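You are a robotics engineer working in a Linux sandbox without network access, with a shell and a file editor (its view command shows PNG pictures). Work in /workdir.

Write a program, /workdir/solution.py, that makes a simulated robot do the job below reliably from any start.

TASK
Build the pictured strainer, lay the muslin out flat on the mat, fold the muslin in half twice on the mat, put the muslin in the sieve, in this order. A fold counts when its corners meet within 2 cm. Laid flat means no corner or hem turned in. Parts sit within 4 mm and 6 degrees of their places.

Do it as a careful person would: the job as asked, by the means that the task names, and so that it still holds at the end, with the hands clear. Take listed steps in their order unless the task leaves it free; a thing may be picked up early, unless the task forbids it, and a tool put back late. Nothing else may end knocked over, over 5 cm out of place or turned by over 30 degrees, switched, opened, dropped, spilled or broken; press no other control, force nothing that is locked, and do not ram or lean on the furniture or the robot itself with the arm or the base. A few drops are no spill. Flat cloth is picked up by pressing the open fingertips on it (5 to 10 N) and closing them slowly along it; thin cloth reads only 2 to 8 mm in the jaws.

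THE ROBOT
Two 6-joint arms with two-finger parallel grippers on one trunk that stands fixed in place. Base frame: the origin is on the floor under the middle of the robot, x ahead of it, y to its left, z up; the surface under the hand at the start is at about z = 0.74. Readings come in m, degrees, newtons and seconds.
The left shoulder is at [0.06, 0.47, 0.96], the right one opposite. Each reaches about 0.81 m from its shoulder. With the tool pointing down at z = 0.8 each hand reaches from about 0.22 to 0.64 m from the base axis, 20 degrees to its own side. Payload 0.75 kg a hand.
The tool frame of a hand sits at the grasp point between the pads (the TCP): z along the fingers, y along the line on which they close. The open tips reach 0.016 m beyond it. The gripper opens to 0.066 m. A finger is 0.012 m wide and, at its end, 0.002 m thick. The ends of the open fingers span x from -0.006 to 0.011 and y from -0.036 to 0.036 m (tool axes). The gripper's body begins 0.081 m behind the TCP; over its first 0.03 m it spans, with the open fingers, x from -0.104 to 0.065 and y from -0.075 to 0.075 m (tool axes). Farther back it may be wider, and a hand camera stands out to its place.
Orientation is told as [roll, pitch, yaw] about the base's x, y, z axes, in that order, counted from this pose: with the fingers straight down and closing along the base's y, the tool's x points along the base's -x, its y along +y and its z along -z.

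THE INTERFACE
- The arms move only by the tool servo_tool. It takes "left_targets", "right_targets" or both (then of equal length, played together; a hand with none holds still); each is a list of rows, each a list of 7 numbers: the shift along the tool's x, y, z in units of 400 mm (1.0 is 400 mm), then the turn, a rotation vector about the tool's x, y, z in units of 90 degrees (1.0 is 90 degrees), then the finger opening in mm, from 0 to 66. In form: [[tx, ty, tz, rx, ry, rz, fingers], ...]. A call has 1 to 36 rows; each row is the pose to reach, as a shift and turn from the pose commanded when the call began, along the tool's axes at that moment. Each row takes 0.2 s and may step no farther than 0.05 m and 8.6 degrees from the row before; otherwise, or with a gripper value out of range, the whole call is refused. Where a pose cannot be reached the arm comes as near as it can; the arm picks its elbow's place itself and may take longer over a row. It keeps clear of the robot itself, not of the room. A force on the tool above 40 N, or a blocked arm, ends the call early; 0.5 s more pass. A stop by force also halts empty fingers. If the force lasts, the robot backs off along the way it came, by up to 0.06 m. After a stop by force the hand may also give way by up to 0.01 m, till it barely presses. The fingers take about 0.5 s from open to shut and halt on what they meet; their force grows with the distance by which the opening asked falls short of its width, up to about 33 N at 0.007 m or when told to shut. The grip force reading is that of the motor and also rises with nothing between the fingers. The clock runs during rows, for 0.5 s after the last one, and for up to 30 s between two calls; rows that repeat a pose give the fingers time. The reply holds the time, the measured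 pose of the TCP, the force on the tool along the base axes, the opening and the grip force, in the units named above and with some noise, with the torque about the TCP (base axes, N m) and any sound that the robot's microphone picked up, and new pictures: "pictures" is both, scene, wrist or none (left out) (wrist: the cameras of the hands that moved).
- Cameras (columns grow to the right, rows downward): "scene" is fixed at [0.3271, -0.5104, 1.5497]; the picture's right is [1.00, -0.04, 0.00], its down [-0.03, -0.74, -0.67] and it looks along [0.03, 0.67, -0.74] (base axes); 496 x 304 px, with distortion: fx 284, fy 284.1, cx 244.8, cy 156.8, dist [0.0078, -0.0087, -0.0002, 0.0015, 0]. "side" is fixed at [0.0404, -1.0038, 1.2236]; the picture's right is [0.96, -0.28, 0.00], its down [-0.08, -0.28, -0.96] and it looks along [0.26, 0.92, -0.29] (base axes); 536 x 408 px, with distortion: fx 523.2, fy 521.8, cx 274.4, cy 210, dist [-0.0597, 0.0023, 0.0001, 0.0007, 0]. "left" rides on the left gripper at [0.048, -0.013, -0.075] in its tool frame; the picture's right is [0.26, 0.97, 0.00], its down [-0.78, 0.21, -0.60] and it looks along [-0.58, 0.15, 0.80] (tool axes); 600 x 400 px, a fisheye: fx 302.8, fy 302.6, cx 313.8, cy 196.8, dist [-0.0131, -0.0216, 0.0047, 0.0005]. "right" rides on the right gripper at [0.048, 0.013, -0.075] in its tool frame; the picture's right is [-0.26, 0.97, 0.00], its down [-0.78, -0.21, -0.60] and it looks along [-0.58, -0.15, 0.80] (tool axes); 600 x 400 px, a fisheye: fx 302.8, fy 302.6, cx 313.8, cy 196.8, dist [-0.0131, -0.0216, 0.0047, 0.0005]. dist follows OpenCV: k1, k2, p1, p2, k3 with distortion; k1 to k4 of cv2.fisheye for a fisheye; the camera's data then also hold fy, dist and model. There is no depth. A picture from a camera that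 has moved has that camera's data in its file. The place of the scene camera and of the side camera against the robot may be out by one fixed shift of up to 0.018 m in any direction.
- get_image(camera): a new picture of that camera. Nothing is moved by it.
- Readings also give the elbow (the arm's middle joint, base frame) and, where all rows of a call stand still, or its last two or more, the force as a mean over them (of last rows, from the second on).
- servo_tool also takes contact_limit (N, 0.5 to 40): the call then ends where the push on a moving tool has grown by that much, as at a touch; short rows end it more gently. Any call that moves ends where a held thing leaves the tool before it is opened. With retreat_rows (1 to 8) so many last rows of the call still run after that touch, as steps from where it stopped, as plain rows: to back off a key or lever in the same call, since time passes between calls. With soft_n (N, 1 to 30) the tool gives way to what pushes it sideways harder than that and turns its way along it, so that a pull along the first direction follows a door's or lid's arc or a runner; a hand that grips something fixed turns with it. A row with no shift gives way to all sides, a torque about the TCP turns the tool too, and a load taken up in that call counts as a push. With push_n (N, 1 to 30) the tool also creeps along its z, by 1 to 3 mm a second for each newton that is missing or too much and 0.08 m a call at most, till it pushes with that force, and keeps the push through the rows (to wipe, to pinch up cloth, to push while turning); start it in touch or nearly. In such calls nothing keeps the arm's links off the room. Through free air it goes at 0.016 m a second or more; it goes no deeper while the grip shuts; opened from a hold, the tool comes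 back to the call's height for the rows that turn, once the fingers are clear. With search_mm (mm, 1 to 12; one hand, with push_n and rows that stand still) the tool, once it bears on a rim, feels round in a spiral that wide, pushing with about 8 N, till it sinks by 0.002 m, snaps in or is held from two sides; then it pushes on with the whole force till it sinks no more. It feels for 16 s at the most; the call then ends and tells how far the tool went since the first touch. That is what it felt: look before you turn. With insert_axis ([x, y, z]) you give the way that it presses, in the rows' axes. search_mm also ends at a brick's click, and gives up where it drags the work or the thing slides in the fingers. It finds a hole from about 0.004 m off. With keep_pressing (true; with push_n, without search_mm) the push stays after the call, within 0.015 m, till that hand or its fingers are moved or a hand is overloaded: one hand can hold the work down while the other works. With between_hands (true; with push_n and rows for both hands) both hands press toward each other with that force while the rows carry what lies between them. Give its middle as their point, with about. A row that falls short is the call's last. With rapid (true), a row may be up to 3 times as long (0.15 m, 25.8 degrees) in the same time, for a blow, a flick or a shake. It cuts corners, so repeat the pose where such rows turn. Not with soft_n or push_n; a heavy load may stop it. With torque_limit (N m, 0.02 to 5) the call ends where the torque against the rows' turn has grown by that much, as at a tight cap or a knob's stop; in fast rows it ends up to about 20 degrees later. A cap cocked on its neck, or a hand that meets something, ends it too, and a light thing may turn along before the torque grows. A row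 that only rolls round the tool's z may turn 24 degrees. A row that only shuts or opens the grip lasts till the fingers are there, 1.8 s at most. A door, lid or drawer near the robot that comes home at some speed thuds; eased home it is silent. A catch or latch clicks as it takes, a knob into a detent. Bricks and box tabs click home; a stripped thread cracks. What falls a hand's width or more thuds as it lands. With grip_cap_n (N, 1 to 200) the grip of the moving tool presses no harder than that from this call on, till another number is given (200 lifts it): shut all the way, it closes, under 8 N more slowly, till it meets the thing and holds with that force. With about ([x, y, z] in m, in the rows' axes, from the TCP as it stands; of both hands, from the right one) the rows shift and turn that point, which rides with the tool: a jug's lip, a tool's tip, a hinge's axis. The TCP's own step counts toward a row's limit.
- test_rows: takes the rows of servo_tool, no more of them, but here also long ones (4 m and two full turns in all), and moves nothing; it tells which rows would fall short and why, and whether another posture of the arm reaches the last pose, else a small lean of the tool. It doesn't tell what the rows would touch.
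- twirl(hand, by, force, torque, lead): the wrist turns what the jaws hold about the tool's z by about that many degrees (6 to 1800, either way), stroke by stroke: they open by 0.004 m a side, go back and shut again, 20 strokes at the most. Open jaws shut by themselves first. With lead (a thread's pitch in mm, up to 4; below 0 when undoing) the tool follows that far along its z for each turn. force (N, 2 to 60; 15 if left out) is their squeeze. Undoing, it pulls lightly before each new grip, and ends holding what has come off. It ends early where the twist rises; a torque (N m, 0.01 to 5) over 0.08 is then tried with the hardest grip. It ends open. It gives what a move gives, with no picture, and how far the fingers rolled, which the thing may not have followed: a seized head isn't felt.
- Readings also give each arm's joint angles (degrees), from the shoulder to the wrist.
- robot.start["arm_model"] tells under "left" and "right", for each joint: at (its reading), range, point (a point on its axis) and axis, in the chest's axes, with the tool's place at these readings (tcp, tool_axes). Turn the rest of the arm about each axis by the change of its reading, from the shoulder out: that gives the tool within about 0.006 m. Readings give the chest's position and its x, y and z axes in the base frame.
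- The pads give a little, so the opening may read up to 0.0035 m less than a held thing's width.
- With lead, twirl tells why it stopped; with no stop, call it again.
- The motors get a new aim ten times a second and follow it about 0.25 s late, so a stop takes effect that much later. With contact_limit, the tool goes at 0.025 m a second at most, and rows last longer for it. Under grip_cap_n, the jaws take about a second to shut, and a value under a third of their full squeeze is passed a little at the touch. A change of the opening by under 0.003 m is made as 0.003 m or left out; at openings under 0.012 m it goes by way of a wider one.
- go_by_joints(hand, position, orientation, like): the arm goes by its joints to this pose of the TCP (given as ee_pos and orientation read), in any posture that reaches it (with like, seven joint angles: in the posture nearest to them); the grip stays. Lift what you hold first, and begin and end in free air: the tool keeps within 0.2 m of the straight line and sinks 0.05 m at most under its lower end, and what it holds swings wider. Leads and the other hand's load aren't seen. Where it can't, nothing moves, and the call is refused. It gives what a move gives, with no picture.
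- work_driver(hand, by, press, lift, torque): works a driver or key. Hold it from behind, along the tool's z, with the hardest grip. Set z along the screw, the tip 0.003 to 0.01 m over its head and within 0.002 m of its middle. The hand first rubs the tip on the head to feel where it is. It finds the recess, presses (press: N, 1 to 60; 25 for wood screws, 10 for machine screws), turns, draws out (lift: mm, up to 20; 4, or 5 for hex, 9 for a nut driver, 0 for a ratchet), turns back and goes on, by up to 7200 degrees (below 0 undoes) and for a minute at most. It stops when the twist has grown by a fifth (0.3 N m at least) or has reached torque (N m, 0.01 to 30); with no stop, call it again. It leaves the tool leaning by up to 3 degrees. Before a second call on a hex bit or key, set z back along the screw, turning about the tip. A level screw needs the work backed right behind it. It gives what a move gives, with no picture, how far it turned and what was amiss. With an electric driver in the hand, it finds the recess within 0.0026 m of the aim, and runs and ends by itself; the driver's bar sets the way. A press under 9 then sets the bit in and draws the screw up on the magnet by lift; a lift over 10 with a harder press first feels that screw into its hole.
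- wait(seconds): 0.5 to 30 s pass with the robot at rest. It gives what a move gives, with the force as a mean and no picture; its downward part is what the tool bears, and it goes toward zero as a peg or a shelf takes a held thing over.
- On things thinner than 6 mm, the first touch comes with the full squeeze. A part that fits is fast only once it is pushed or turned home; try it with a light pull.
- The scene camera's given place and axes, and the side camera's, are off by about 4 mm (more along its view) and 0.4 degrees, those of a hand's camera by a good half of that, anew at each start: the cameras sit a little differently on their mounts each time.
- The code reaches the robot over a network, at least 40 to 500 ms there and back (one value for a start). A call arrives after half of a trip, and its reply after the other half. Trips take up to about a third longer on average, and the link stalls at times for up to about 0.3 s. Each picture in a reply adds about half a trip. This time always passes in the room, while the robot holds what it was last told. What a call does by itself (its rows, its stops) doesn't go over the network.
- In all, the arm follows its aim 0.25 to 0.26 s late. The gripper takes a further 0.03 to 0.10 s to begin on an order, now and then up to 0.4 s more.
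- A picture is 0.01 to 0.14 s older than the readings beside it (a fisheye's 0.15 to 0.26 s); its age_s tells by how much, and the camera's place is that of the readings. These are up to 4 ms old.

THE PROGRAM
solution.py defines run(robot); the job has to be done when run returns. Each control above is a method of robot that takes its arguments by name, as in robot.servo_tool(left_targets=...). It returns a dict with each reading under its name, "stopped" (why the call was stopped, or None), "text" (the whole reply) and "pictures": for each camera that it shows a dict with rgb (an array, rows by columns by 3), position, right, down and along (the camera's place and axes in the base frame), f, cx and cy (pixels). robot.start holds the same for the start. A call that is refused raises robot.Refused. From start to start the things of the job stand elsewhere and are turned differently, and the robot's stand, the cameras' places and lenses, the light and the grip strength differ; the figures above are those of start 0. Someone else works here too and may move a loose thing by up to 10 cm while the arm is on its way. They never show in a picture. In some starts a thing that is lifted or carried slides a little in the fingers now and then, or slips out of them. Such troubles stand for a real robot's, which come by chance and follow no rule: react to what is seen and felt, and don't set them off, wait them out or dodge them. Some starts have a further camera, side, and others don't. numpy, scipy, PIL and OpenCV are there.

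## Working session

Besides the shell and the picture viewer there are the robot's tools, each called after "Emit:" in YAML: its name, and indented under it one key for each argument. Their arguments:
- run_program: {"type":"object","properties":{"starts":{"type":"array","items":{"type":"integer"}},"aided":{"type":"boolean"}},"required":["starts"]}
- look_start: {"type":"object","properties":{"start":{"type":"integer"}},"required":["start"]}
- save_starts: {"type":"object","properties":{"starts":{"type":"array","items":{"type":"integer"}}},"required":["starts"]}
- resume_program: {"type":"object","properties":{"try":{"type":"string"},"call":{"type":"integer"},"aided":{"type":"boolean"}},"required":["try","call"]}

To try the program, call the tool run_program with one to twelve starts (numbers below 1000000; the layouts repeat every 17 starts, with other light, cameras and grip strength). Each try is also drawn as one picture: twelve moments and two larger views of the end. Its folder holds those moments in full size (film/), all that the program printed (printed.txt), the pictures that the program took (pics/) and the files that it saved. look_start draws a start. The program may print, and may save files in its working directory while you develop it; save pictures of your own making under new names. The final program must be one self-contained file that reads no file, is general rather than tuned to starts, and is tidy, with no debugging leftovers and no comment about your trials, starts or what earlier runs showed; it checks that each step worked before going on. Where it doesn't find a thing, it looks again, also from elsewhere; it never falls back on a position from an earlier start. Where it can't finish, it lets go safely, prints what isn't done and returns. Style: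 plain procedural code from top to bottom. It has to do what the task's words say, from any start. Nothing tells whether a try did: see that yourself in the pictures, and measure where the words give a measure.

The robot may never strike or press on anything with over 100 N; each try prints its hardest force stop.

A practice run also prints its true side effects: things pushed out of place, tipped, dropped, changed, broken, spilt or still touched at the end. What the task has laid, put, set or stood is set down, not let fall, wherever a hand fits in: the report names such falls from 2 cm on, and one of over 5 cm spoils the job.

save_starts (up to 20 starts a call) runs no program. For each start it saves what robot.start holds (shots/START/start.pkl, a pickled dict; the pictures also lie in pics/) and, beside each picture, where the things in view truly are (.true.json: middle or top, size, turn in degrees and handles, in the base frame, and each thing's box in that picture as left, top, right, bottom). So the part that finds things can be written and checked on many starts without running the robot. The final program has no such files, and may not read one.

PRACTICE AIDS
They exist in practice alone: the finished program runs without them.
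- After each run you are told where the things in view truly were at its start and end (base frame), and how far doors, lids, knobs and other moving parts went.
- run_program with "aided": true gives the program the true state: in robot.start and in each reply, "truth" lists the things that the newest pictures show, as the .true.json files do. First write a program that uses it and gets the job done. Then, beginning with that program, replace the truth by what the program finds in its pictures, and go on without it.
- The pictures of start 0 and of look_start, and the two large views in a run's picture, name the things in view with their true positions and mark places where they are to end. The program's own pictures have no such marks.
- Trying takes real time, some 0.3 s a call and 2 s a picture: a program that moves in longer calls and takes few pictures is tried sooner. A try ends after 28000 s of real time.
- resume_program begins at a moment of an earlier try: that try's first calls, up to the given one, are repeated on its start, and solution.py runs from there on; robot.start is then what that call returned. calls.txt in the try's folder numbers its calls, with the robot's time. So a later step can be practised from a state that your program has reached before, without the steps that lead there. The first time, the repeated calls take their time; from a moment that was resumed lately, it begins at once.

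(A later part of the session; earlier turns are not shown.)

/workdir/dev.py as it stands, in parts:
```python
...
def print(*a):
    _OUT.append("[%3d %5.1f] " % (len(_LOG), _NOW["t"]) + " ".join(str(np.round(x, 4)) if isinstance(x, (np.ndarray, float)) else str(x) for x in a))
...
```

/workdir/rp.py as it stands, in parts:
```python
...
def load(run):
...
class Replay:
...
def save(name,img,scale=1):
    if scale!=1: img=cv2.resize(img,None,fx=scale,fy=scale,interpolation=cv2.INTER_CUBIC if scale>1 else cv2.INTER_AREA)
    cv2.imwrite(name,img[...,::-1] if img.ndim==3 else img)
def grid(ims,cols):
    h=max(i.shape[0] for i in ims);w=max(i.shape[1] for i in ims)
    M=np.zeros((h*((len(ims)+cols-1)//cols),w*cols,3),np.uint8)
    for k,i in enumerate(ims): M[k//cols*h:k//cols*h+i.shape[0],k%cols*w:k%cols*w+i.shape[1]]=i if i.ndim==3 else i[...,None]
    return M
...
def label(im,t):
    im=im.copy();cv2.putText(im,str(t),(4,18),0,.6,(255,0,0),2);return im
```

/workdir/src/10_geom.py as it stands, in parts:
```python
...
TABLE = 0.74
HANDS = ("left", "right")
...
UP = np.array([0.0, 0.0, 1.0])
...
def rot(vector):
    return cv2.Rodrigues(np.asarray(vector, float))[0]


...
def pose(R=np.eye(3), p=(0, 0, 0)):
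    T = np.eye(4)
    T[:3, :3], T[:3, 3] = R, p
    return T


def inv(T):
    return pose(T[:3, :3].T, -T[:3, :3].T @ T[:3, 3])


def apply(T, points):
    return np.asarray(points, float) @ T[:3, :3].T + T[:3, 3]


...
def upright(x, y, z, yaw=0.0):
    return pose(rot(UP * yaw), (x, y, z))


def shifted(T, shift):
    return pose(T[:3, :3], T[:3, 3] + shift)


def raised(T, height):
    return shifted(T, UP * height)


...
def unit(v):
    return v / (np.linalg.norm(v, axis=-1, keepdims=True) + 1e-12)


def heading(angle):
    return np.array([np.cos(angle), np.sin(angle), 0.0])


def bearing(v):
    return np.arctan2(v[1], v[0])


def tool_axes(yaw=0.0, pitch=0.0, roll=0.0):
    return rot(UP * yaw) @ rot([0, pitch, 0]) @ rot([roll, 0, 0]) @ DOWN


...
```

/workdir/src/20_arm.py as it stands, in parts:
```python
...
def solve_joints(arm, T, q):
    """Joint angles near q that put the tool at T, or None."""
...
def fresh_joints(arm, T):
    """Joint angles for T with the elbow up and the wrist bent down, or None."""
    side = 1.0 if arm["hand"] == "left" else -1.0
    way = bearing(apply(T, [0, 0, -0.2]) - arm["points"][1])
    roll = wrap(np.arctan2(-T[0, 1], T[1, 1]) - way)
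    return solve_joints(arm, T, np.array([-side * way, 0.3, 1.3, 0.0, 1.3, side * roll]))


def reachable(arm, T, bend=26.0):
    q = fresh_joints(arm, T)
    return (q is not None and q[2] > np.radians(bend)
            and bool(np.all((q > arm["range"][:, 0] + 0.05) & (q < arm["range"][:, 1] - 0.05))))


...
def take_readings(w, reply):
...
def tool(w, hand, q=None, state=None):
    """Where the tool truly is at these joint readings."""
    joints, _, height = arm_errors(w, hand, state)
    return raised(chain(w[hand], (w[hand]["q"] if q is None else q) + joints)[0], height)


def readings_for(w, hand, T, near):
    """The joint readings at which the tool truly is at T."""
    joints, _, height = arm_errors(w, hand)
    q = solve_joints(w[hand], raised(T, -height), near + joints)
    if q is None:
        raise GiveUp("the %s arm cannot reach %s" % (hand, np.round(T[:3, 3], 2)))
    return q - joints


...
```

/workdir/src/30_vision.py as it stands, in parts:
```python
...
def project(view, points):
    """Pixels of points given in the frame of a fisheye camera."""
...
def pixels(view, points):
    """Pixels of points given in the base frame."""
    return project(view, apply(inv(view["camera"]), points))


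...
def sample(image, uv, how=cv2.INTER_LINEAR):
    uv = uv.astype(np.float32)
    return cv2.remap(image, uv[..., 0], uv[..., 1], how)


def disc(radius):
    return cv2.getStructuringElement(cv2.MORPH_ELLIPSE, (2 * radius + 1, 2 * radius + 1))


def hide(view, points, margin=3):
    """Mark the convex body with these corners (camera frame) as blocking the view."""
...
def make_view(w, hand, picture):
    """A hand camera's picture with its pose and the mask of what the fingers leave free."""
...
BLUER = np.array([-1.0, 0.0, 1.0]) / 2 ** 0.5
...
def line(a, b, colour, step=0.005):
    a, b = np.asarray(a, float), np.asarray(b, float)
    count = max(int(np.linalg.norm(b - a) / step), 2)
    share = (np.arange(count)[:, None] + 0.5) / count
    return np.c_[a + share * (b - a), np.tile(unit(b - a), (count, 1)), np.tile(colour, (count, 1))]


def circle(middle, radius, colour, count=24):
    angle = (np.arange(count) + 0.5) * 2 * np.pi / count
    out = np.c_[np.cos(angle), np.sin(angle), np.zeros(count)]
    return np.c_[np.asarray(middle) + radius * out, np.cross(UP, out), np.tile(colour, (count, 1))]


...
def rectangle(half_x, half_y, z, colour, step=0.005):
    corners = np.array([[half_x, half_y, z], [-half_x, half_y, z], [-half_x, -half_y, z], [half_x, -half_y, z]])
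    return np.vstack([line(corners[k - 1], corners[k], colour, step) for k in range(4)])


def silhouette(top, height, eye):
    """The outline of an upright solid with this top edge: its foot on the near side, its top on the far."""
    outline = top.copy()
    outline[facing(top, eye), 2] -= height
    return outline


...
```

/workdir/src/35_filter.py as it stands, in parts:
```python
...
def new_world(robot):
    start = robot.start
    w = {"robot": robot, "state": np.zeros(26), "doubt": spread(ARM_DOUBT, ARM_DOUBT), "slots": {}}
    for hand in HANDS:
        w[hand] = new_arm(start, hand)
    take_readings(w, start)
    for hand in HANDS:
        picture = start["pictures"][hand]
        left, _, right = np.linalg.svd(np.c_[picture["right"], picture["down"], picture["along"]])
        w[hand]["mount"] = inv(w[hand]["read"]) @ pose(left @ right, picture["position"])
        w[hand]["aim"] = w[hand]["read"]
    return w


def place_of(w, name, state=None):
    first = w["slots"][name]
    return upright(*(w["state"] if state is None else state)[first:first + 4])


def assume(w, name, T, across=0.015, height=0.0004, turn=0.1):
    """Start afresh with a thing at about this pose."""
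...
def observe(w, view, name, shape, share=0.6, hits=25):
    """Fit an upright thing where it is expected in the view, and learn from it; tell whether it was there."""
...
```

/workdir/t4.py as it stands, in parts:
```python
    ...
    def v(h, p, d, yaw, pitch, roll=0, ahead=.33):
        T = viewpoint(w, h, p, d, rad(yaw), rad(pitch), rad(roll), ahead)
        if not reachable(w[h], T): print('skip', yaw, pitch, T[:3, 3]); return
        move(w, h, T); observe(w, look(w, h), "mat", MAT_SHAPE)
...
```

View /workdir/v/a.png

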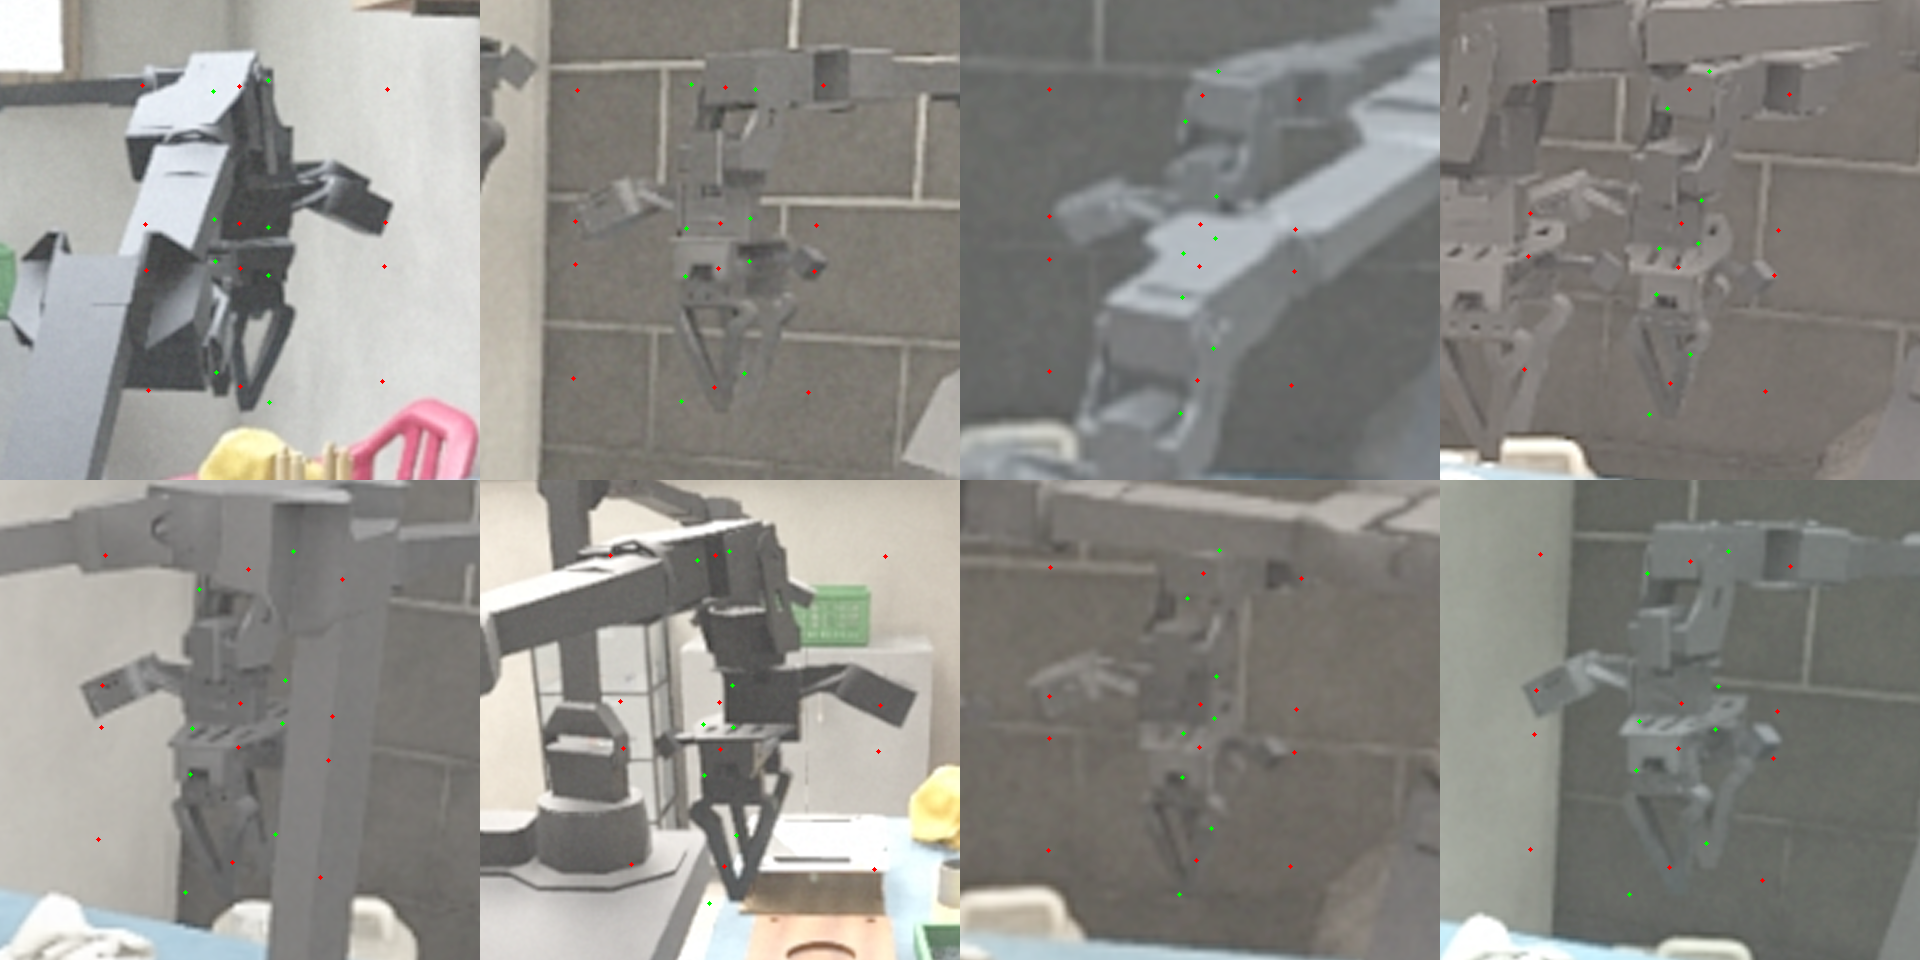

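```bash
cd /workdir && cat > c1.py <<'EOF'
from rp import *
import json
class St:
    def __init__(s,k): s.start=pickle.load(open(f'shots/{k}/start.pkl','rb'))
def truths(k):
    T={}
    for f in glob.glob(f'/workdir/shots/{k}/pics/*.true.json'):
        for t in json.load(open(f))['things']:
            if 'centre' in t: T.setdefault(t['name'],[]);T[t['name']]+=[t] if all(t['centre']!=u['centre'] for u in T[t['name']]) else []
    return T
if __name__=='__main__':
  ims=[]
  for k in range(37):
    r=St(k);w=new_world(r);v=make_view(w,'right',r.start['pictures']['right']);T=truths(k)
    def col(p,rr=.015):
        g=np.mgrid[-rr:rr:9j,-rr:rr:9j].transpose(1,2,0);P=np.dstack([g+p[:2],np.full((9,9),p[2])]);uv=pixels(v,P);f=sample(v['free'],uv,0)>0
        return np.median(sample(v['smooth'],uv)[f],0) if f.sum()>20 else np.full(3,np.nan)
    m=col(T['mat'][0]['centre'],.08);c=col([.555,-.253,.765]);t=col([.66,-.1,.74],.05)
    b=lambda c:round(float(np.log(c[2]/c[0])),2)
    print(k,m.round(),c.round(),t.round(),np.percentile(v['rgb'].reshape(-1,3),99.7,axis=0),b(m),b(c),b(t))
    ims.append(label(v['rgb'],k))
  save('v/a.png',grid(ims[:36],6),.5)
EOF
python3 c1.py
```

```text
0 [127. 132. 143.] [nan nan nan] [175. 217. 242.] [255. 255. 253.] 0.12 nan 0.32
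1 [155. 159. 158.] [nan nan nan] [213. 254. 255.] [255. 255. 255.] 0.02 nan 0.18
2 [127. 135. 144.] [nan nan nan] [168. 219. 249.] [255. 255. 255.] 0.12 nan 0.39
3 [138. 136. 131.] [nan nan nan] [193. 229. 241.] [253. 255. 255.] -0.05 nan 0.22
4 [125. 132. 136.] [nan nan nan] [175. 220. 241.] [252. 255. 255.] 0.08 nan 0.32
5 [139. 139. 137.] [nan nan nan] [184. 224. 240.] [255. 255. 255.] -0.01 nan 0.26
6 [132. 133. 130.] [nan nan nan] [188. 226. 242.] [255. 255. 255.] -0.02 nan 0.25
7 [138. 143. 154.] [nan nan nan] [196. 228. 242.] [246. 243. 246.] 0.11 nan 0.21
8 [120. 122. 118.] [nan nan nan] [155. 195. 210.] [241. 247. 249.] -0.02 nan 0.3
9 [137. 144. 139.] [nan nan nan] [190. 235. 244.] [254. 255. 254.] 0.01 nan 0.25
10 [151. 160. 166.] [nan nan nan] [210. 254. 254.] [255. 255. 255.] 0.09 nan 0.19
11 [141. 157. 165.] [nan nan nan] [193. 255. 255.] [255. 255. 255.] 0.16 nan 0.28
12 [142. 136. 134.] [nan nan nan] [190. 221. 234.] [255. 255. 255.] -0.06 nan 0.21
13 [120. 120. 122.] [nan nan nan] [170. 203. 220.] [240. 235. 232.] 0.02 nan 0.26
14 [117. 119. 114.] [nan nan nan] [172. 212. 224.] [253. 255. 255.] -0.03 nan 0.26
15 [145. 143. 139.] [nan nan nan] [188. 222. 233.] [255. 255. 255.] -0.04 nan 0.22
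16 [141. 144. 147.] [nan nan nan] [185. 230. 252.] [255. 255. 255.] 0.04 nan 0.31
17 [117. 123. 126.] [nan nan nan] [165. 210. 231.] [250. 249. 251.] 0.08 nan 0.33
18 [108. 109. 108.] [nan nan nan] [159. 195. 210.] [233. 231. 231.] 0.0 nan 0.28
19 [135. 134. 134.] [nan nan nan] [190. 228. 245.] [255. 255. 255.] -0.0 nan 0.26
20 [135. 132. 130.] [nan nan nan] [185. 219. 232.] [255. 253. 247.] -0.03 nan 0.23
21 [144. 141. 136.] [nan nan nan] [195. 226. 235.] [251. 249. 246.] -0.06 nan 0.19
22 [145. 141. 132.] [nan nan nan] [202. 238. 246.] [255. 255. 255.] -0.09 nan 0.19
23 [144. 145. 146.] [nan nan nan] [197. 234. 251.] [255. 255. 255.] 0.01 nan 0.24
24 [162. 162. 166.] [nan nan nan] [213. 254. 254.] [255. 255. 255.] 0.03 nan 0.18
25 [134. 131. 124.] [nan nan nan] [178. 213. 222.] [255. 255. 255.] -0.08 nan 0.22
26 [143. 150. 162.] [nan nan nan] [185. 225. 249.] [255. 255. 255.] 0.12 nan 0.3
27 [127. 137. 142.] [nan nan nan] [163. 213. 235.] [254. 254. 255.] 0.12 nan 0.36
28 [136. 142. 147.] [nan nan nan] [193. 245. 255.] [255. 255. 255.] 0.08 nan 0.28
29 [124. 123. 118.] [nan nan nan] [169. 206. 217.] [255. 255. 255.] -0.05 nan 0.25
30 [118. 118. 115.] [nan nan nan] [167. 204. 217.] [238. 236. 238.] -0.02 nan 0.26
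31 [125. 124. 126.] [nan nan nan] [178. 212. 226.] [255. 245. 238.] 0.0 nan 0.24
32 [119. 125. 122.] [nan nan nan] [168. 217. 234.] [255. 255. 255.] 0.03 nan 0.33
33 [161. 169. 180.] [nan nan nan] [210. 254. 255.] [255. 255. 255.] 0.11 nan 0.19
34 [135. 134. 132.] [nan nan nan] [193. 232. 250.] [255. 255. 255.] -0.02 nan 0.26
35 [132. 131. 126.] [nan nan nan] [177. 213. 226.] [255. 254. 252.] -0.04 nan 0.24
36 [126. 131. 136.] [nan nan nan] [181. 227. 253.] [255. 255. 255.] 0.07 nan 0.33
```

View /workdir/v/a.png

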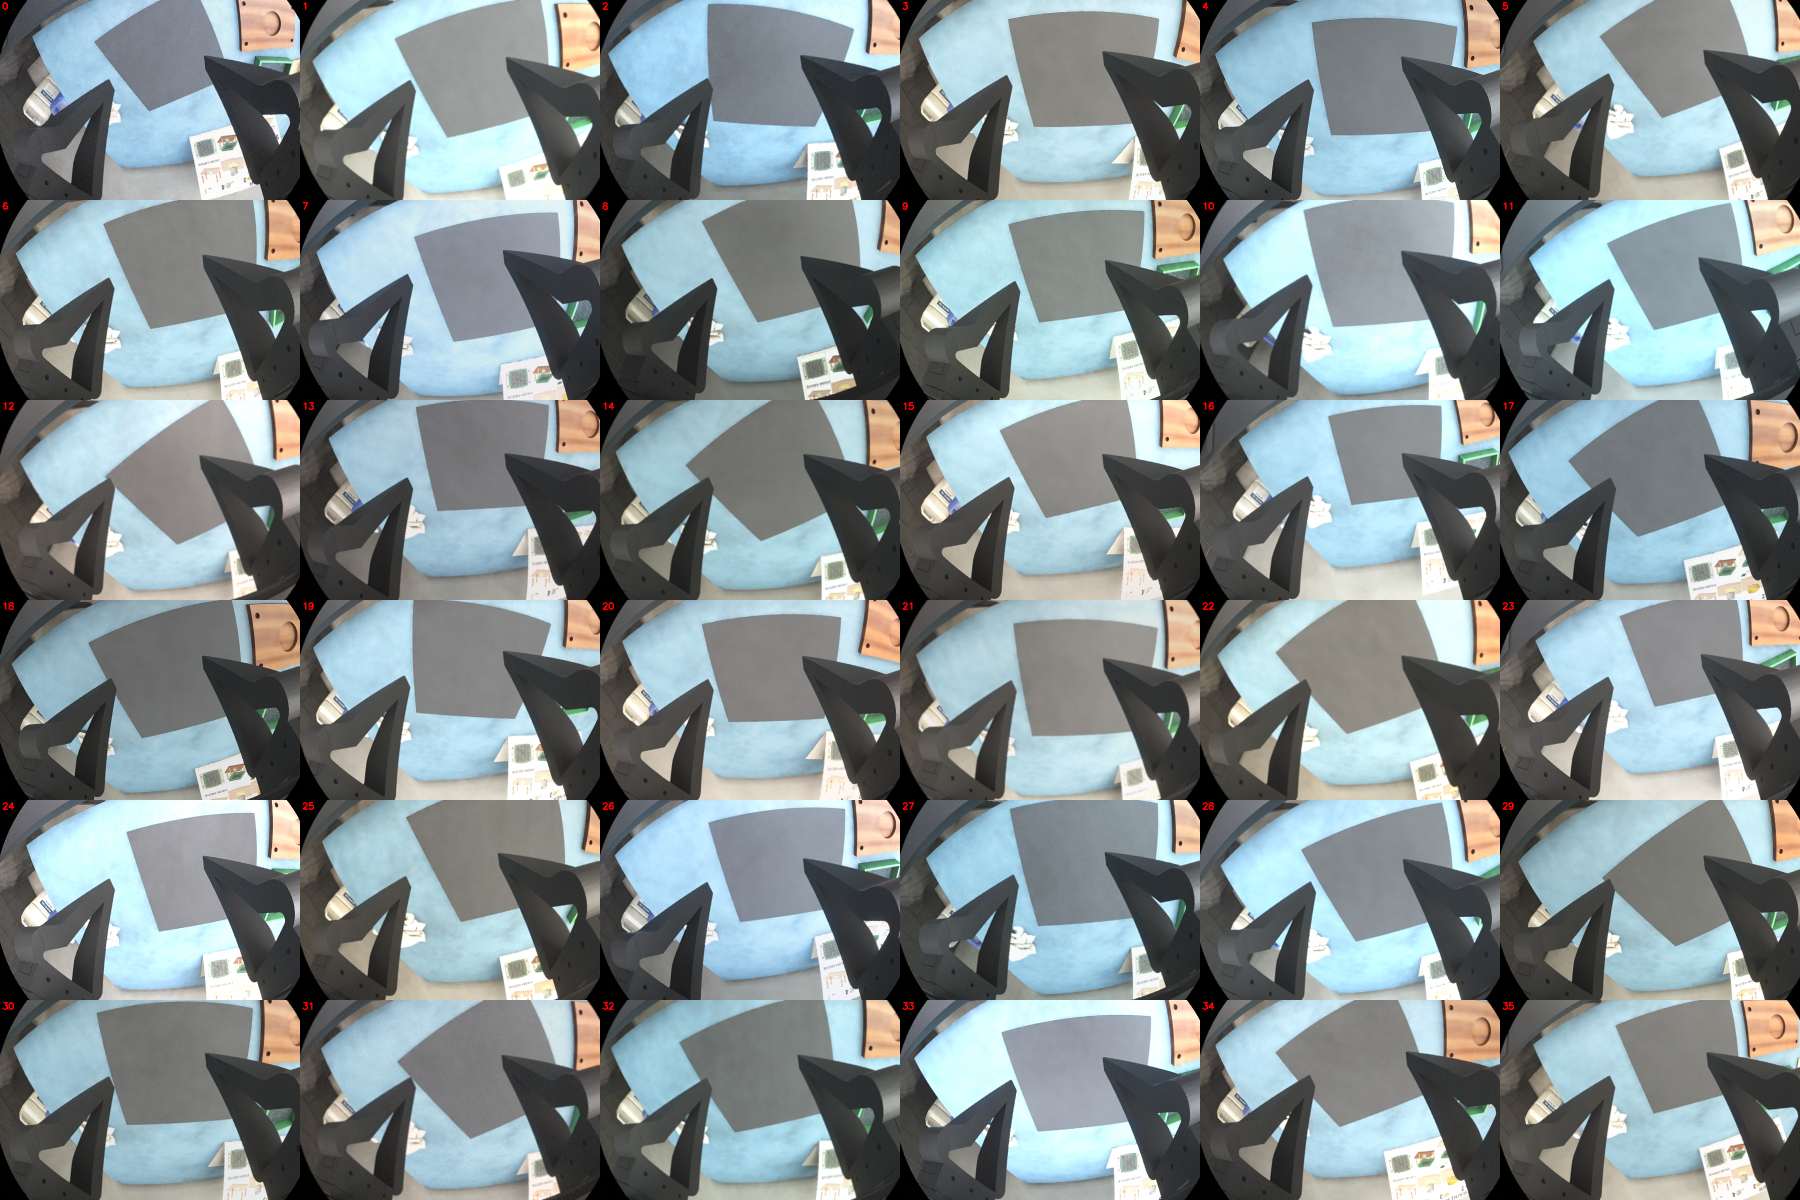

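```bash
cd /workdir && cat > src/40_space.py <<'EOF'


# ---------------------------------------------------------------- room to move

TIP = np.array([0.002, 0.0, 0.015])
HAND_BALLS = np.array([[0.003, 0, -0.015, 0.016], [0.003, -0.02, -0.05, 0.024], [0.003, 0.02, -0.05, 0.024],
                       [0, -0.052, -0.088, 0.028], [0, 0, -0.088, 0.03], [0, 0.052, -0.088, 0.028],
                       [0.045, 0, -0.086, 0.024], [-0.05, 0, -0.13, 0.026], [-0.092, 0, -0.122, 0.03],
                       [0, 0, -0.13, 0.042], [0, 0, -0.17, 0.04], [0, 0, -0.2, 0.04]])


def at_tip(R, point):
    """The tool's pose with these axes and its fingertips at the point."""
    return pose(R, np.asarray(point, float) - R @ TIP)


def tip_of(T):
    return apply(T, TIP)


def tool_yaw(T):
    """The yaw that is left of a tool's orientation when its lean is taken out."""
    axis = np.cross(T[:3, 2], -UP)
    R = rot(unit(axis) * np.arccos(np.clip(-T[2, 2], -1, 1))) @ T[:3, :3]
    return np.arctan2(-R[0, 1], R[1, 1])


def leaning(yaw, way, lean):
    """Tool axes with the fingers pointing down and, by the angle `lean`, toward the bearing `way`."""
    return rot(heading(way - np.pi / 2) * lean) @ tool_axes(yaw)


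def outward(w, hand, point):
    return bearing(np.asarray(point) - w[hand]["points"][1])


def arm_balls(w, hand, T):
    """Balls (x, y, z, radius) that cover the hand at T and its forearm."""
    shoulder, wrist = w[hand]["points"][1], apply(T, [0, 0, -0.2])
    span = wrist - shoulder
    rise = np.sqrt(max(0.303 ** 2 - span @ span / 4, 0.0))
    elbow = shoulder + span / 2 + rise * unit(UP - unit(span) * unit(span)[2])
    forearm = wrist + np.linspace(0.15, 1.0, 6)[:, None] * (elbow - wrist)
    return np.vstack([np.c_[apply(T, HAND_BALLS[:, :3]), HAND_BALLS[:, 3]], np.c_[forearm, np.full(6, 0.045)]])


def room_left(balls, blocks):
    """The least gap between the balls and upright blocks, each given as (pose of its top, half length, half width)."""
    gaps = [balls[3:, 2] - balls[3:, 3] - TABLE]
    for top, half_x, half_y in blocks:
        local = apply(inv(top), balls[:, :3])
        beyond = np.c_[np.abs(local[:, :2]) - [half_x, half_y], local[:, 2]]
        gaps.append(np.linalg.norm(np.maximum(beyond, 0), axis=1) - balls[:, 3])
    return min(gap.min() for gap in gaps)


def gap_between(a, b):
    return (np.linalg.norm(a[:, None, :3] - b[None, :, :3], axis=2) - a[:, None, 3] - b[None, :, 3]).min()


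def fits(w, hand, T, margin=0.012):
    """Whether the arm can hold the tool at T with joints to spare, clear of what stands on the table."""
    if np.linalg.norm(apply(T, [0, 0, -0.2]) - w[hand]["points"][1]) > 0.585:
        return False
    return room_left(arm_balls(w, hand, T), w["blocks"].values()) > margin and reachable(w[hand], T)


def hold_pose(w, hand, point, yaw, least=0.0):
    """The most upright pose that fits with the fingertips at the point and this yaw, or None."""
    way = outward(w, hand, point)
    for lean in np.radians(np.arange(0, 66, 5)):
        for turn in (0.0, np.pi, 0.8, -0.8, 2.3, -2.3) if 0 < lean < 0.55 else (0.0,):
            T = at_tip(leaning(yaw, way + turn, lean), point)
            if lean >= least and fits(w, hand, T):
                return T
    return None
EOF
python3 - <<'EOF'
import re
s=open('/workdir/src/20_arm.py').read()
s=s.replace('''def reachable(arm, T, bend=26.0):
    q = fresh_joints(arm, T)
    return (q is not None and q[2] > np.radians(bend)
            and bool(np.all((q > arm["range"][:, 0] + 0.05) & (q < arm["range"][:, 1] - 0.05))))
''','''def reachable(arm, T):
    q = fresh_joints(arm, T)
    return (q is not None and q[2] > np.radians(30.0) and q[4] > np.radians(15.0)
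            and bool(np.all((q > arm["range"][:, 0] + 0.1) & (q < arm["range"][:, 1] - 0.1))))


def within_reach(arm, T):
    """T, drawn toward the shoulder if the arm is too short for it."""
    span = apply(T, [0, 0, -0.2]) - arm["points"][1]
    return shifted(T, -unit(span) * max(np.linalg.norm(span) - 0.598, 0.0))
''')
s=s.replace("q = solve_joints(w[hand], raised(T, -height), near + joints)","q = solve_joints(w[hand], within_reach(w[hand], raised(T, -height)), near + joints)")
open('/workdir/src/20_arm.py','w').write(s)
s=open('/workdir/src/35_filter.py').read()
s=s.replace('"slots": {}}','"slots": {}, "blocks": {}}')
open('/workdir/src/35_filter.py','w').write(s)
EOF
cat > src/45_map.py <<'EOF'


# ---------------------------------------------------------------- the table from above
# A map is an array over the table: its rows run along x and its columns along y.

CELL = 0.0015
MAP_START, MAP_END = np.array([0.18, -0.48]), np.array([0.78, 0.86])
MAP_XY = np.stack(np.meshgrid(*map(np.arange, MAP_START, MAP_END, [CELL, CELL]), indexing="ij"), -1)


def overhead(view, z):
    """The view's colours laid on the map at height z, and which cells it sees."""
    coarse = MAP_START + CELL * (np.stack(np.indices(-(-np.array(MAP_XY.shape[:2]) // 4)), -1) * 4 + 1.5)
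    local = apply(inv(view["camera"]), np.dstack([coarse, np.full(coarse.shape[:2], z)]))
    uv = cv2.resize(project(view, local), None, fx=4, fy=4)[:MAP_XY.shape[0], :MAP_XY.shape[1]]
    near = np.linalg.norm(MAP_XY - view["camera"][:2, 3], axis=2) < 2.0 * (view["camera"][2, 3] - z)
    return sample(view["smooth"], uv), (sample(view["free"], uv, cv2.INTER_NEAREST) > 0) & near


def covered(T, half_x, half_y):
    """The cells inside a rectangle."""
    local = (MAP_XY - T[:2, 3]) @ T[:2, :2]
    return (np.abs(local[..., 0]) < half_x) & (np.abs(local[..., 1]) < half_y)


def tidy(mask, opening=2, closing=2):
    mask = cv2.morphologyEx(mask.astype(np.uint8), cv2.MORPH_OPEN, disc(opening))
    return cv2.morphologyEx(mask, cv2.MORPH_CLOSE, disc(closing))


def patches(mask):
    """The outlines of a map's patches, counter-clockwise and in metres, largest first, each with its area."""
    found = []
    for contour in cv2.findContours(mask.astype(np.uint8), cv2.RETR_EXTERNAL, cv2.CHAIN_APPROX_NONE)[0]:
        points = MAP_START + CELL * contour[:, 0, ::-1]
        area = cv2.contourArea(points.astype(np.float32), True)
        found.append((abs(area), points if area > 0 else points[::-1]))
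    return sorted(found, key=lambda patch: -patch[0])


def hide_surroundings(w, view):
    """Mask the other arm and the things that stand on the table."""
    to_camera = inv(view["camera"])
    other = HANDS[1 - HANDS.index(view["hand"])]
    for *middle, radius in arm_balls(w, other, tool(w, other)):
        hide(view, apply(to_camera, middle + 1.4 * radius * np.vstack([np.eye(3), -np.eye(3)])))
    for top, half_x, half_y in w["blocks"].values():
        corners = [[x, y, z] for x in (-half_x, half_x) for y in (-half_y, half_y) for z in (0, TABLE - top[2, 3])]
        hide(view, apply(to_camera @ top, corners))
EOF
cat > src/60_cloth.py <<'EOF'


# ---------------------------------------------------------------- seeing the muslin

SIDE = 0.24
MAT_TOP, MAT_HALF = 0.744, 0.15


def mat_shape(eye):
    return silhouette(rectangle(MAT_HALF, MAT_HALF, 0, BLUER, 0.01), 0.004, eye)


def cloth_cells(w, view):
    """Which cells show muslin in this view, and which can be judged at all."""
    hide_surroundings(w, view)
    colour, seen = overhead(view, MAT_TOP + 0.001)
    mat = place_of(w, "mat")
    on_mat, off_mat = covered(mat, MAT_HALF - 0.005, MAT_HALF - 0.005), ~covered(mat, MAT_HALF + 0.005, MAT_HALF + 0.005)
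    red, blueness = colour[..., 0], colour[..., 2] - colour[..., 0]
    if (seen & off_mat).sum() < 200:
        blue, table_red = 60.0, 180.0
    else:
        blue = np.percentile(blueness[seen & off_mat], 65)
        table_red = np.median(red[seen & off_mat & (blueness > 0.6 * blue)])
    dark = table_red / 1.36
    if (seen & on_mat).sum() > 2000:
        dark = min(np.percentile(red[seen & on_mat], 15) * 1.05, dark * 1.15)
    white = np.percentile(red[seen], 99.5) if seen.any() else 255.0
    pale = blueness < 0.42 * blue
    bright = red > dark + max(0.4 * (white - dark), 0.2 * dark)
    cloth = np.where(on_mat, bright, pale & np.where(off_mat, red > 0.6 * dark, bright))
    return cloth, seen & (on_mat | (table_red < 232))


def find_cloth(w, views):
    """The muslin's outline as all these views agree on it, or None."""
    votes = [cloth_cells(w, view) for view in views]
    judged = np.any([seen for _, seen in votes], 0)
    mask = tidy(np.all([cloth | ~seen for cloth, seen in votes], 0) & judged)
    for area, points in patches(mask):
        cells = tuple(np.round((points - MAP_START) / CELL).astype(int).T)
        cut = cv2.dilate(np.pad(~judged, 1, constant_values=True).astype(np.uint8), disc(3))[1:-1, 1:-1][cells] > 0
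        if 0.08 < area / SIDE ** 2 < 1.25 and cut.mean() < 0.45 and np.ptp(points, axis=0).max() < 1.6 * SIDE:
            return {"outline": evenly(points), "share": area / SIDE ** 2, "cut": points[cut],
                    "middle": np.r_[middle_of(points), MAT_TOP]}
    return None


def middle_of(points):
    moments = cv2.moments(points.astype(np.float32))
    return np.array([moments["m10"], moments["m01"]]) / moments["m00"]


def evenly(points, step=0.002):
    """A closed outline, smoothed and cut into equal steps."""
    points = sum(np.roll(points, k, 0) for k in (-1, 0, 1)) / 3
    closed = np.vstack([points, points[:1]])
    length = np.r_[0, np.cumsum(np.linalg.norm(np.diff(closed, axis=0), axis=1))]
    return np.stack([np.interp(np.arange(0, length[-1], step), length, closed[:, k]) for k in (0, 1)], 1)


def fit_line(points):
    """A point on the best line, its direction along the points' order, and their scatter about it."""
    middle = points.mean(0)
    _, sizes, axes = np.linalg.svd(points - middle, full_matrices=False)
    return middle, axes[0] * np.sign(axes[0] @ (points[-1] - points[0])), sizes[1] / np.sqrt(len(points))


def cross2(a, b):
    return a[..., 0] * b[..., 1] - a[..., 1] * b[..., 0]


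def jutting_points(cloth):
    """The places where the outline juts out, each with the way into the cloth and how much it is like a true corner."""
    outline, found = cloth["outline"], []
    before, after = unit(outline - np.roll(outline, 9, 0)), unit(np.roll(outline, -9, 0) - outline)
    turn = np.arctan2(cross2(before, after), (before * after).sum(1))
    for k in np.flatnonzero((turn > 0.45) & (turn >= np.max([np.roll(turn, k) for k in range(-9, 10)], 0))):
        if len(cloth["cut"]) and np.linalg.norm(cloth["cut"] - outline[k], axis=1).min() < 0.008:
            continue
        _, first, rough_first = fit_line(np.roll(outline, -k, 0)[-20:-2])
        _, second, rough_second = fit_line(np.roll(outline, -k, 0)[3:21])
        angle = np.arctan2(cross2(first, second), first @ second)
        likeness = np.exp(-((angle - np.pi / 2) / 0.4) ** 2 - (max(rough_first, rough_second) / 0.003) ** 2
                          - (max(angle - turn[k], 0) / 0.5) ** 2)
        found.append({"point": np.r_[outline[k], MAT_TOP], "inward": bearing(after[k] - before[k] + second - first),
                      "turn": turn[k], "likeness": likeness, "index": k})
    return found
EOF
cat > c2.py <<'EOF'
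from rp import *
def views_of(run):
    """replay a log: yields (call index, world, view) for every hand picture"""
    r=Replay(run);w=new_world(r);m=[t for t in r.start['truth'] if t['name']=='mat' and 'centre' in t][0]
    assume(w,'mat',upright(*m['centre'][:2],.744,np.radians(m['yaw'])),.0004,.0004,.005);out=[]
    for i,(n,k,rep) in enumerate(r.L):
        if 'refused' in rep: continue
        if n!='get_image': take_readings(w,rep)
        for h in HANDS:
            if h in rep.get('pictures',{}):
                v=make_view(w,h,rep['pictures'][h]);observe(w,v,'mat',mat_shape);yield i,w,v,rep.get('truth',[])
def show(w,views,cloth,tr=(),box=(.18,.7,-.36,.26)):
    col=np.zeros(MAP_XY.shape[:2]+(3,));n=np.zeros(MAP_XY.shape[:2])
    for v in views:
        c,s=overhead(v,.745);col+=c*s[...,None];n+=s
    im=np.ascontiguousarray((col/np.maximum(n,1)[...,None]).clip(0,255).astype(np.uint8))
    P=lambda p:tuple(np.round((np.asarray(p[:2])-MAP_START)/CELL).astype(int)[::-1].tolist())
    if cloth:
        for p in cloth['outline']: cv2.circle(im,P(p),0,(255,0,0))
        for j in jutting_points(cloth):
            cv2.line(im,P(j['point']),P(j['point']+.02*heading(j['inward'])),(0,160,0),1);cv2.circle(im,P(j['point']),int(2+6*j['likeness']),(0,160,0),1)
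    for t in tr:
        if t['name']=='muslin':
            for c in t['own_corners']: cv2.drawMarker(im,P(c),(255,0,255),cv2.MARKER_TILTED_CROSS,7)
    a,b=P([box[0],box[2]]),P([box[1],box[3]])
    return label(np.ascontiguousarray(im[a[1]:b[1],a[0]:b[0]][::-1,::-1]),round(cloth['share'],2) if cloth else '-')
if __name__=='__main__':
    import rp,builtins
    rp.print=lambda *a:None
    ims=[]
    for run in ('007','008_start0','008_start1','008_start4','008_start3'):
        for i,w,v,tr in views_of(run):
            c=[t for t in tr if t['name']=='muslin']
            if c and c[0]['top_z']<.8 and v['opening']>.06 and (i>14 or run=='007' and i>6 or i==3):
                cl=find_cloth(w,[v]);ims.append(show(w,[v],cl,tr))
    save('v/a.png',grid(ims,5))
EOF
python3 c2.py
```

```text
(no output)
```

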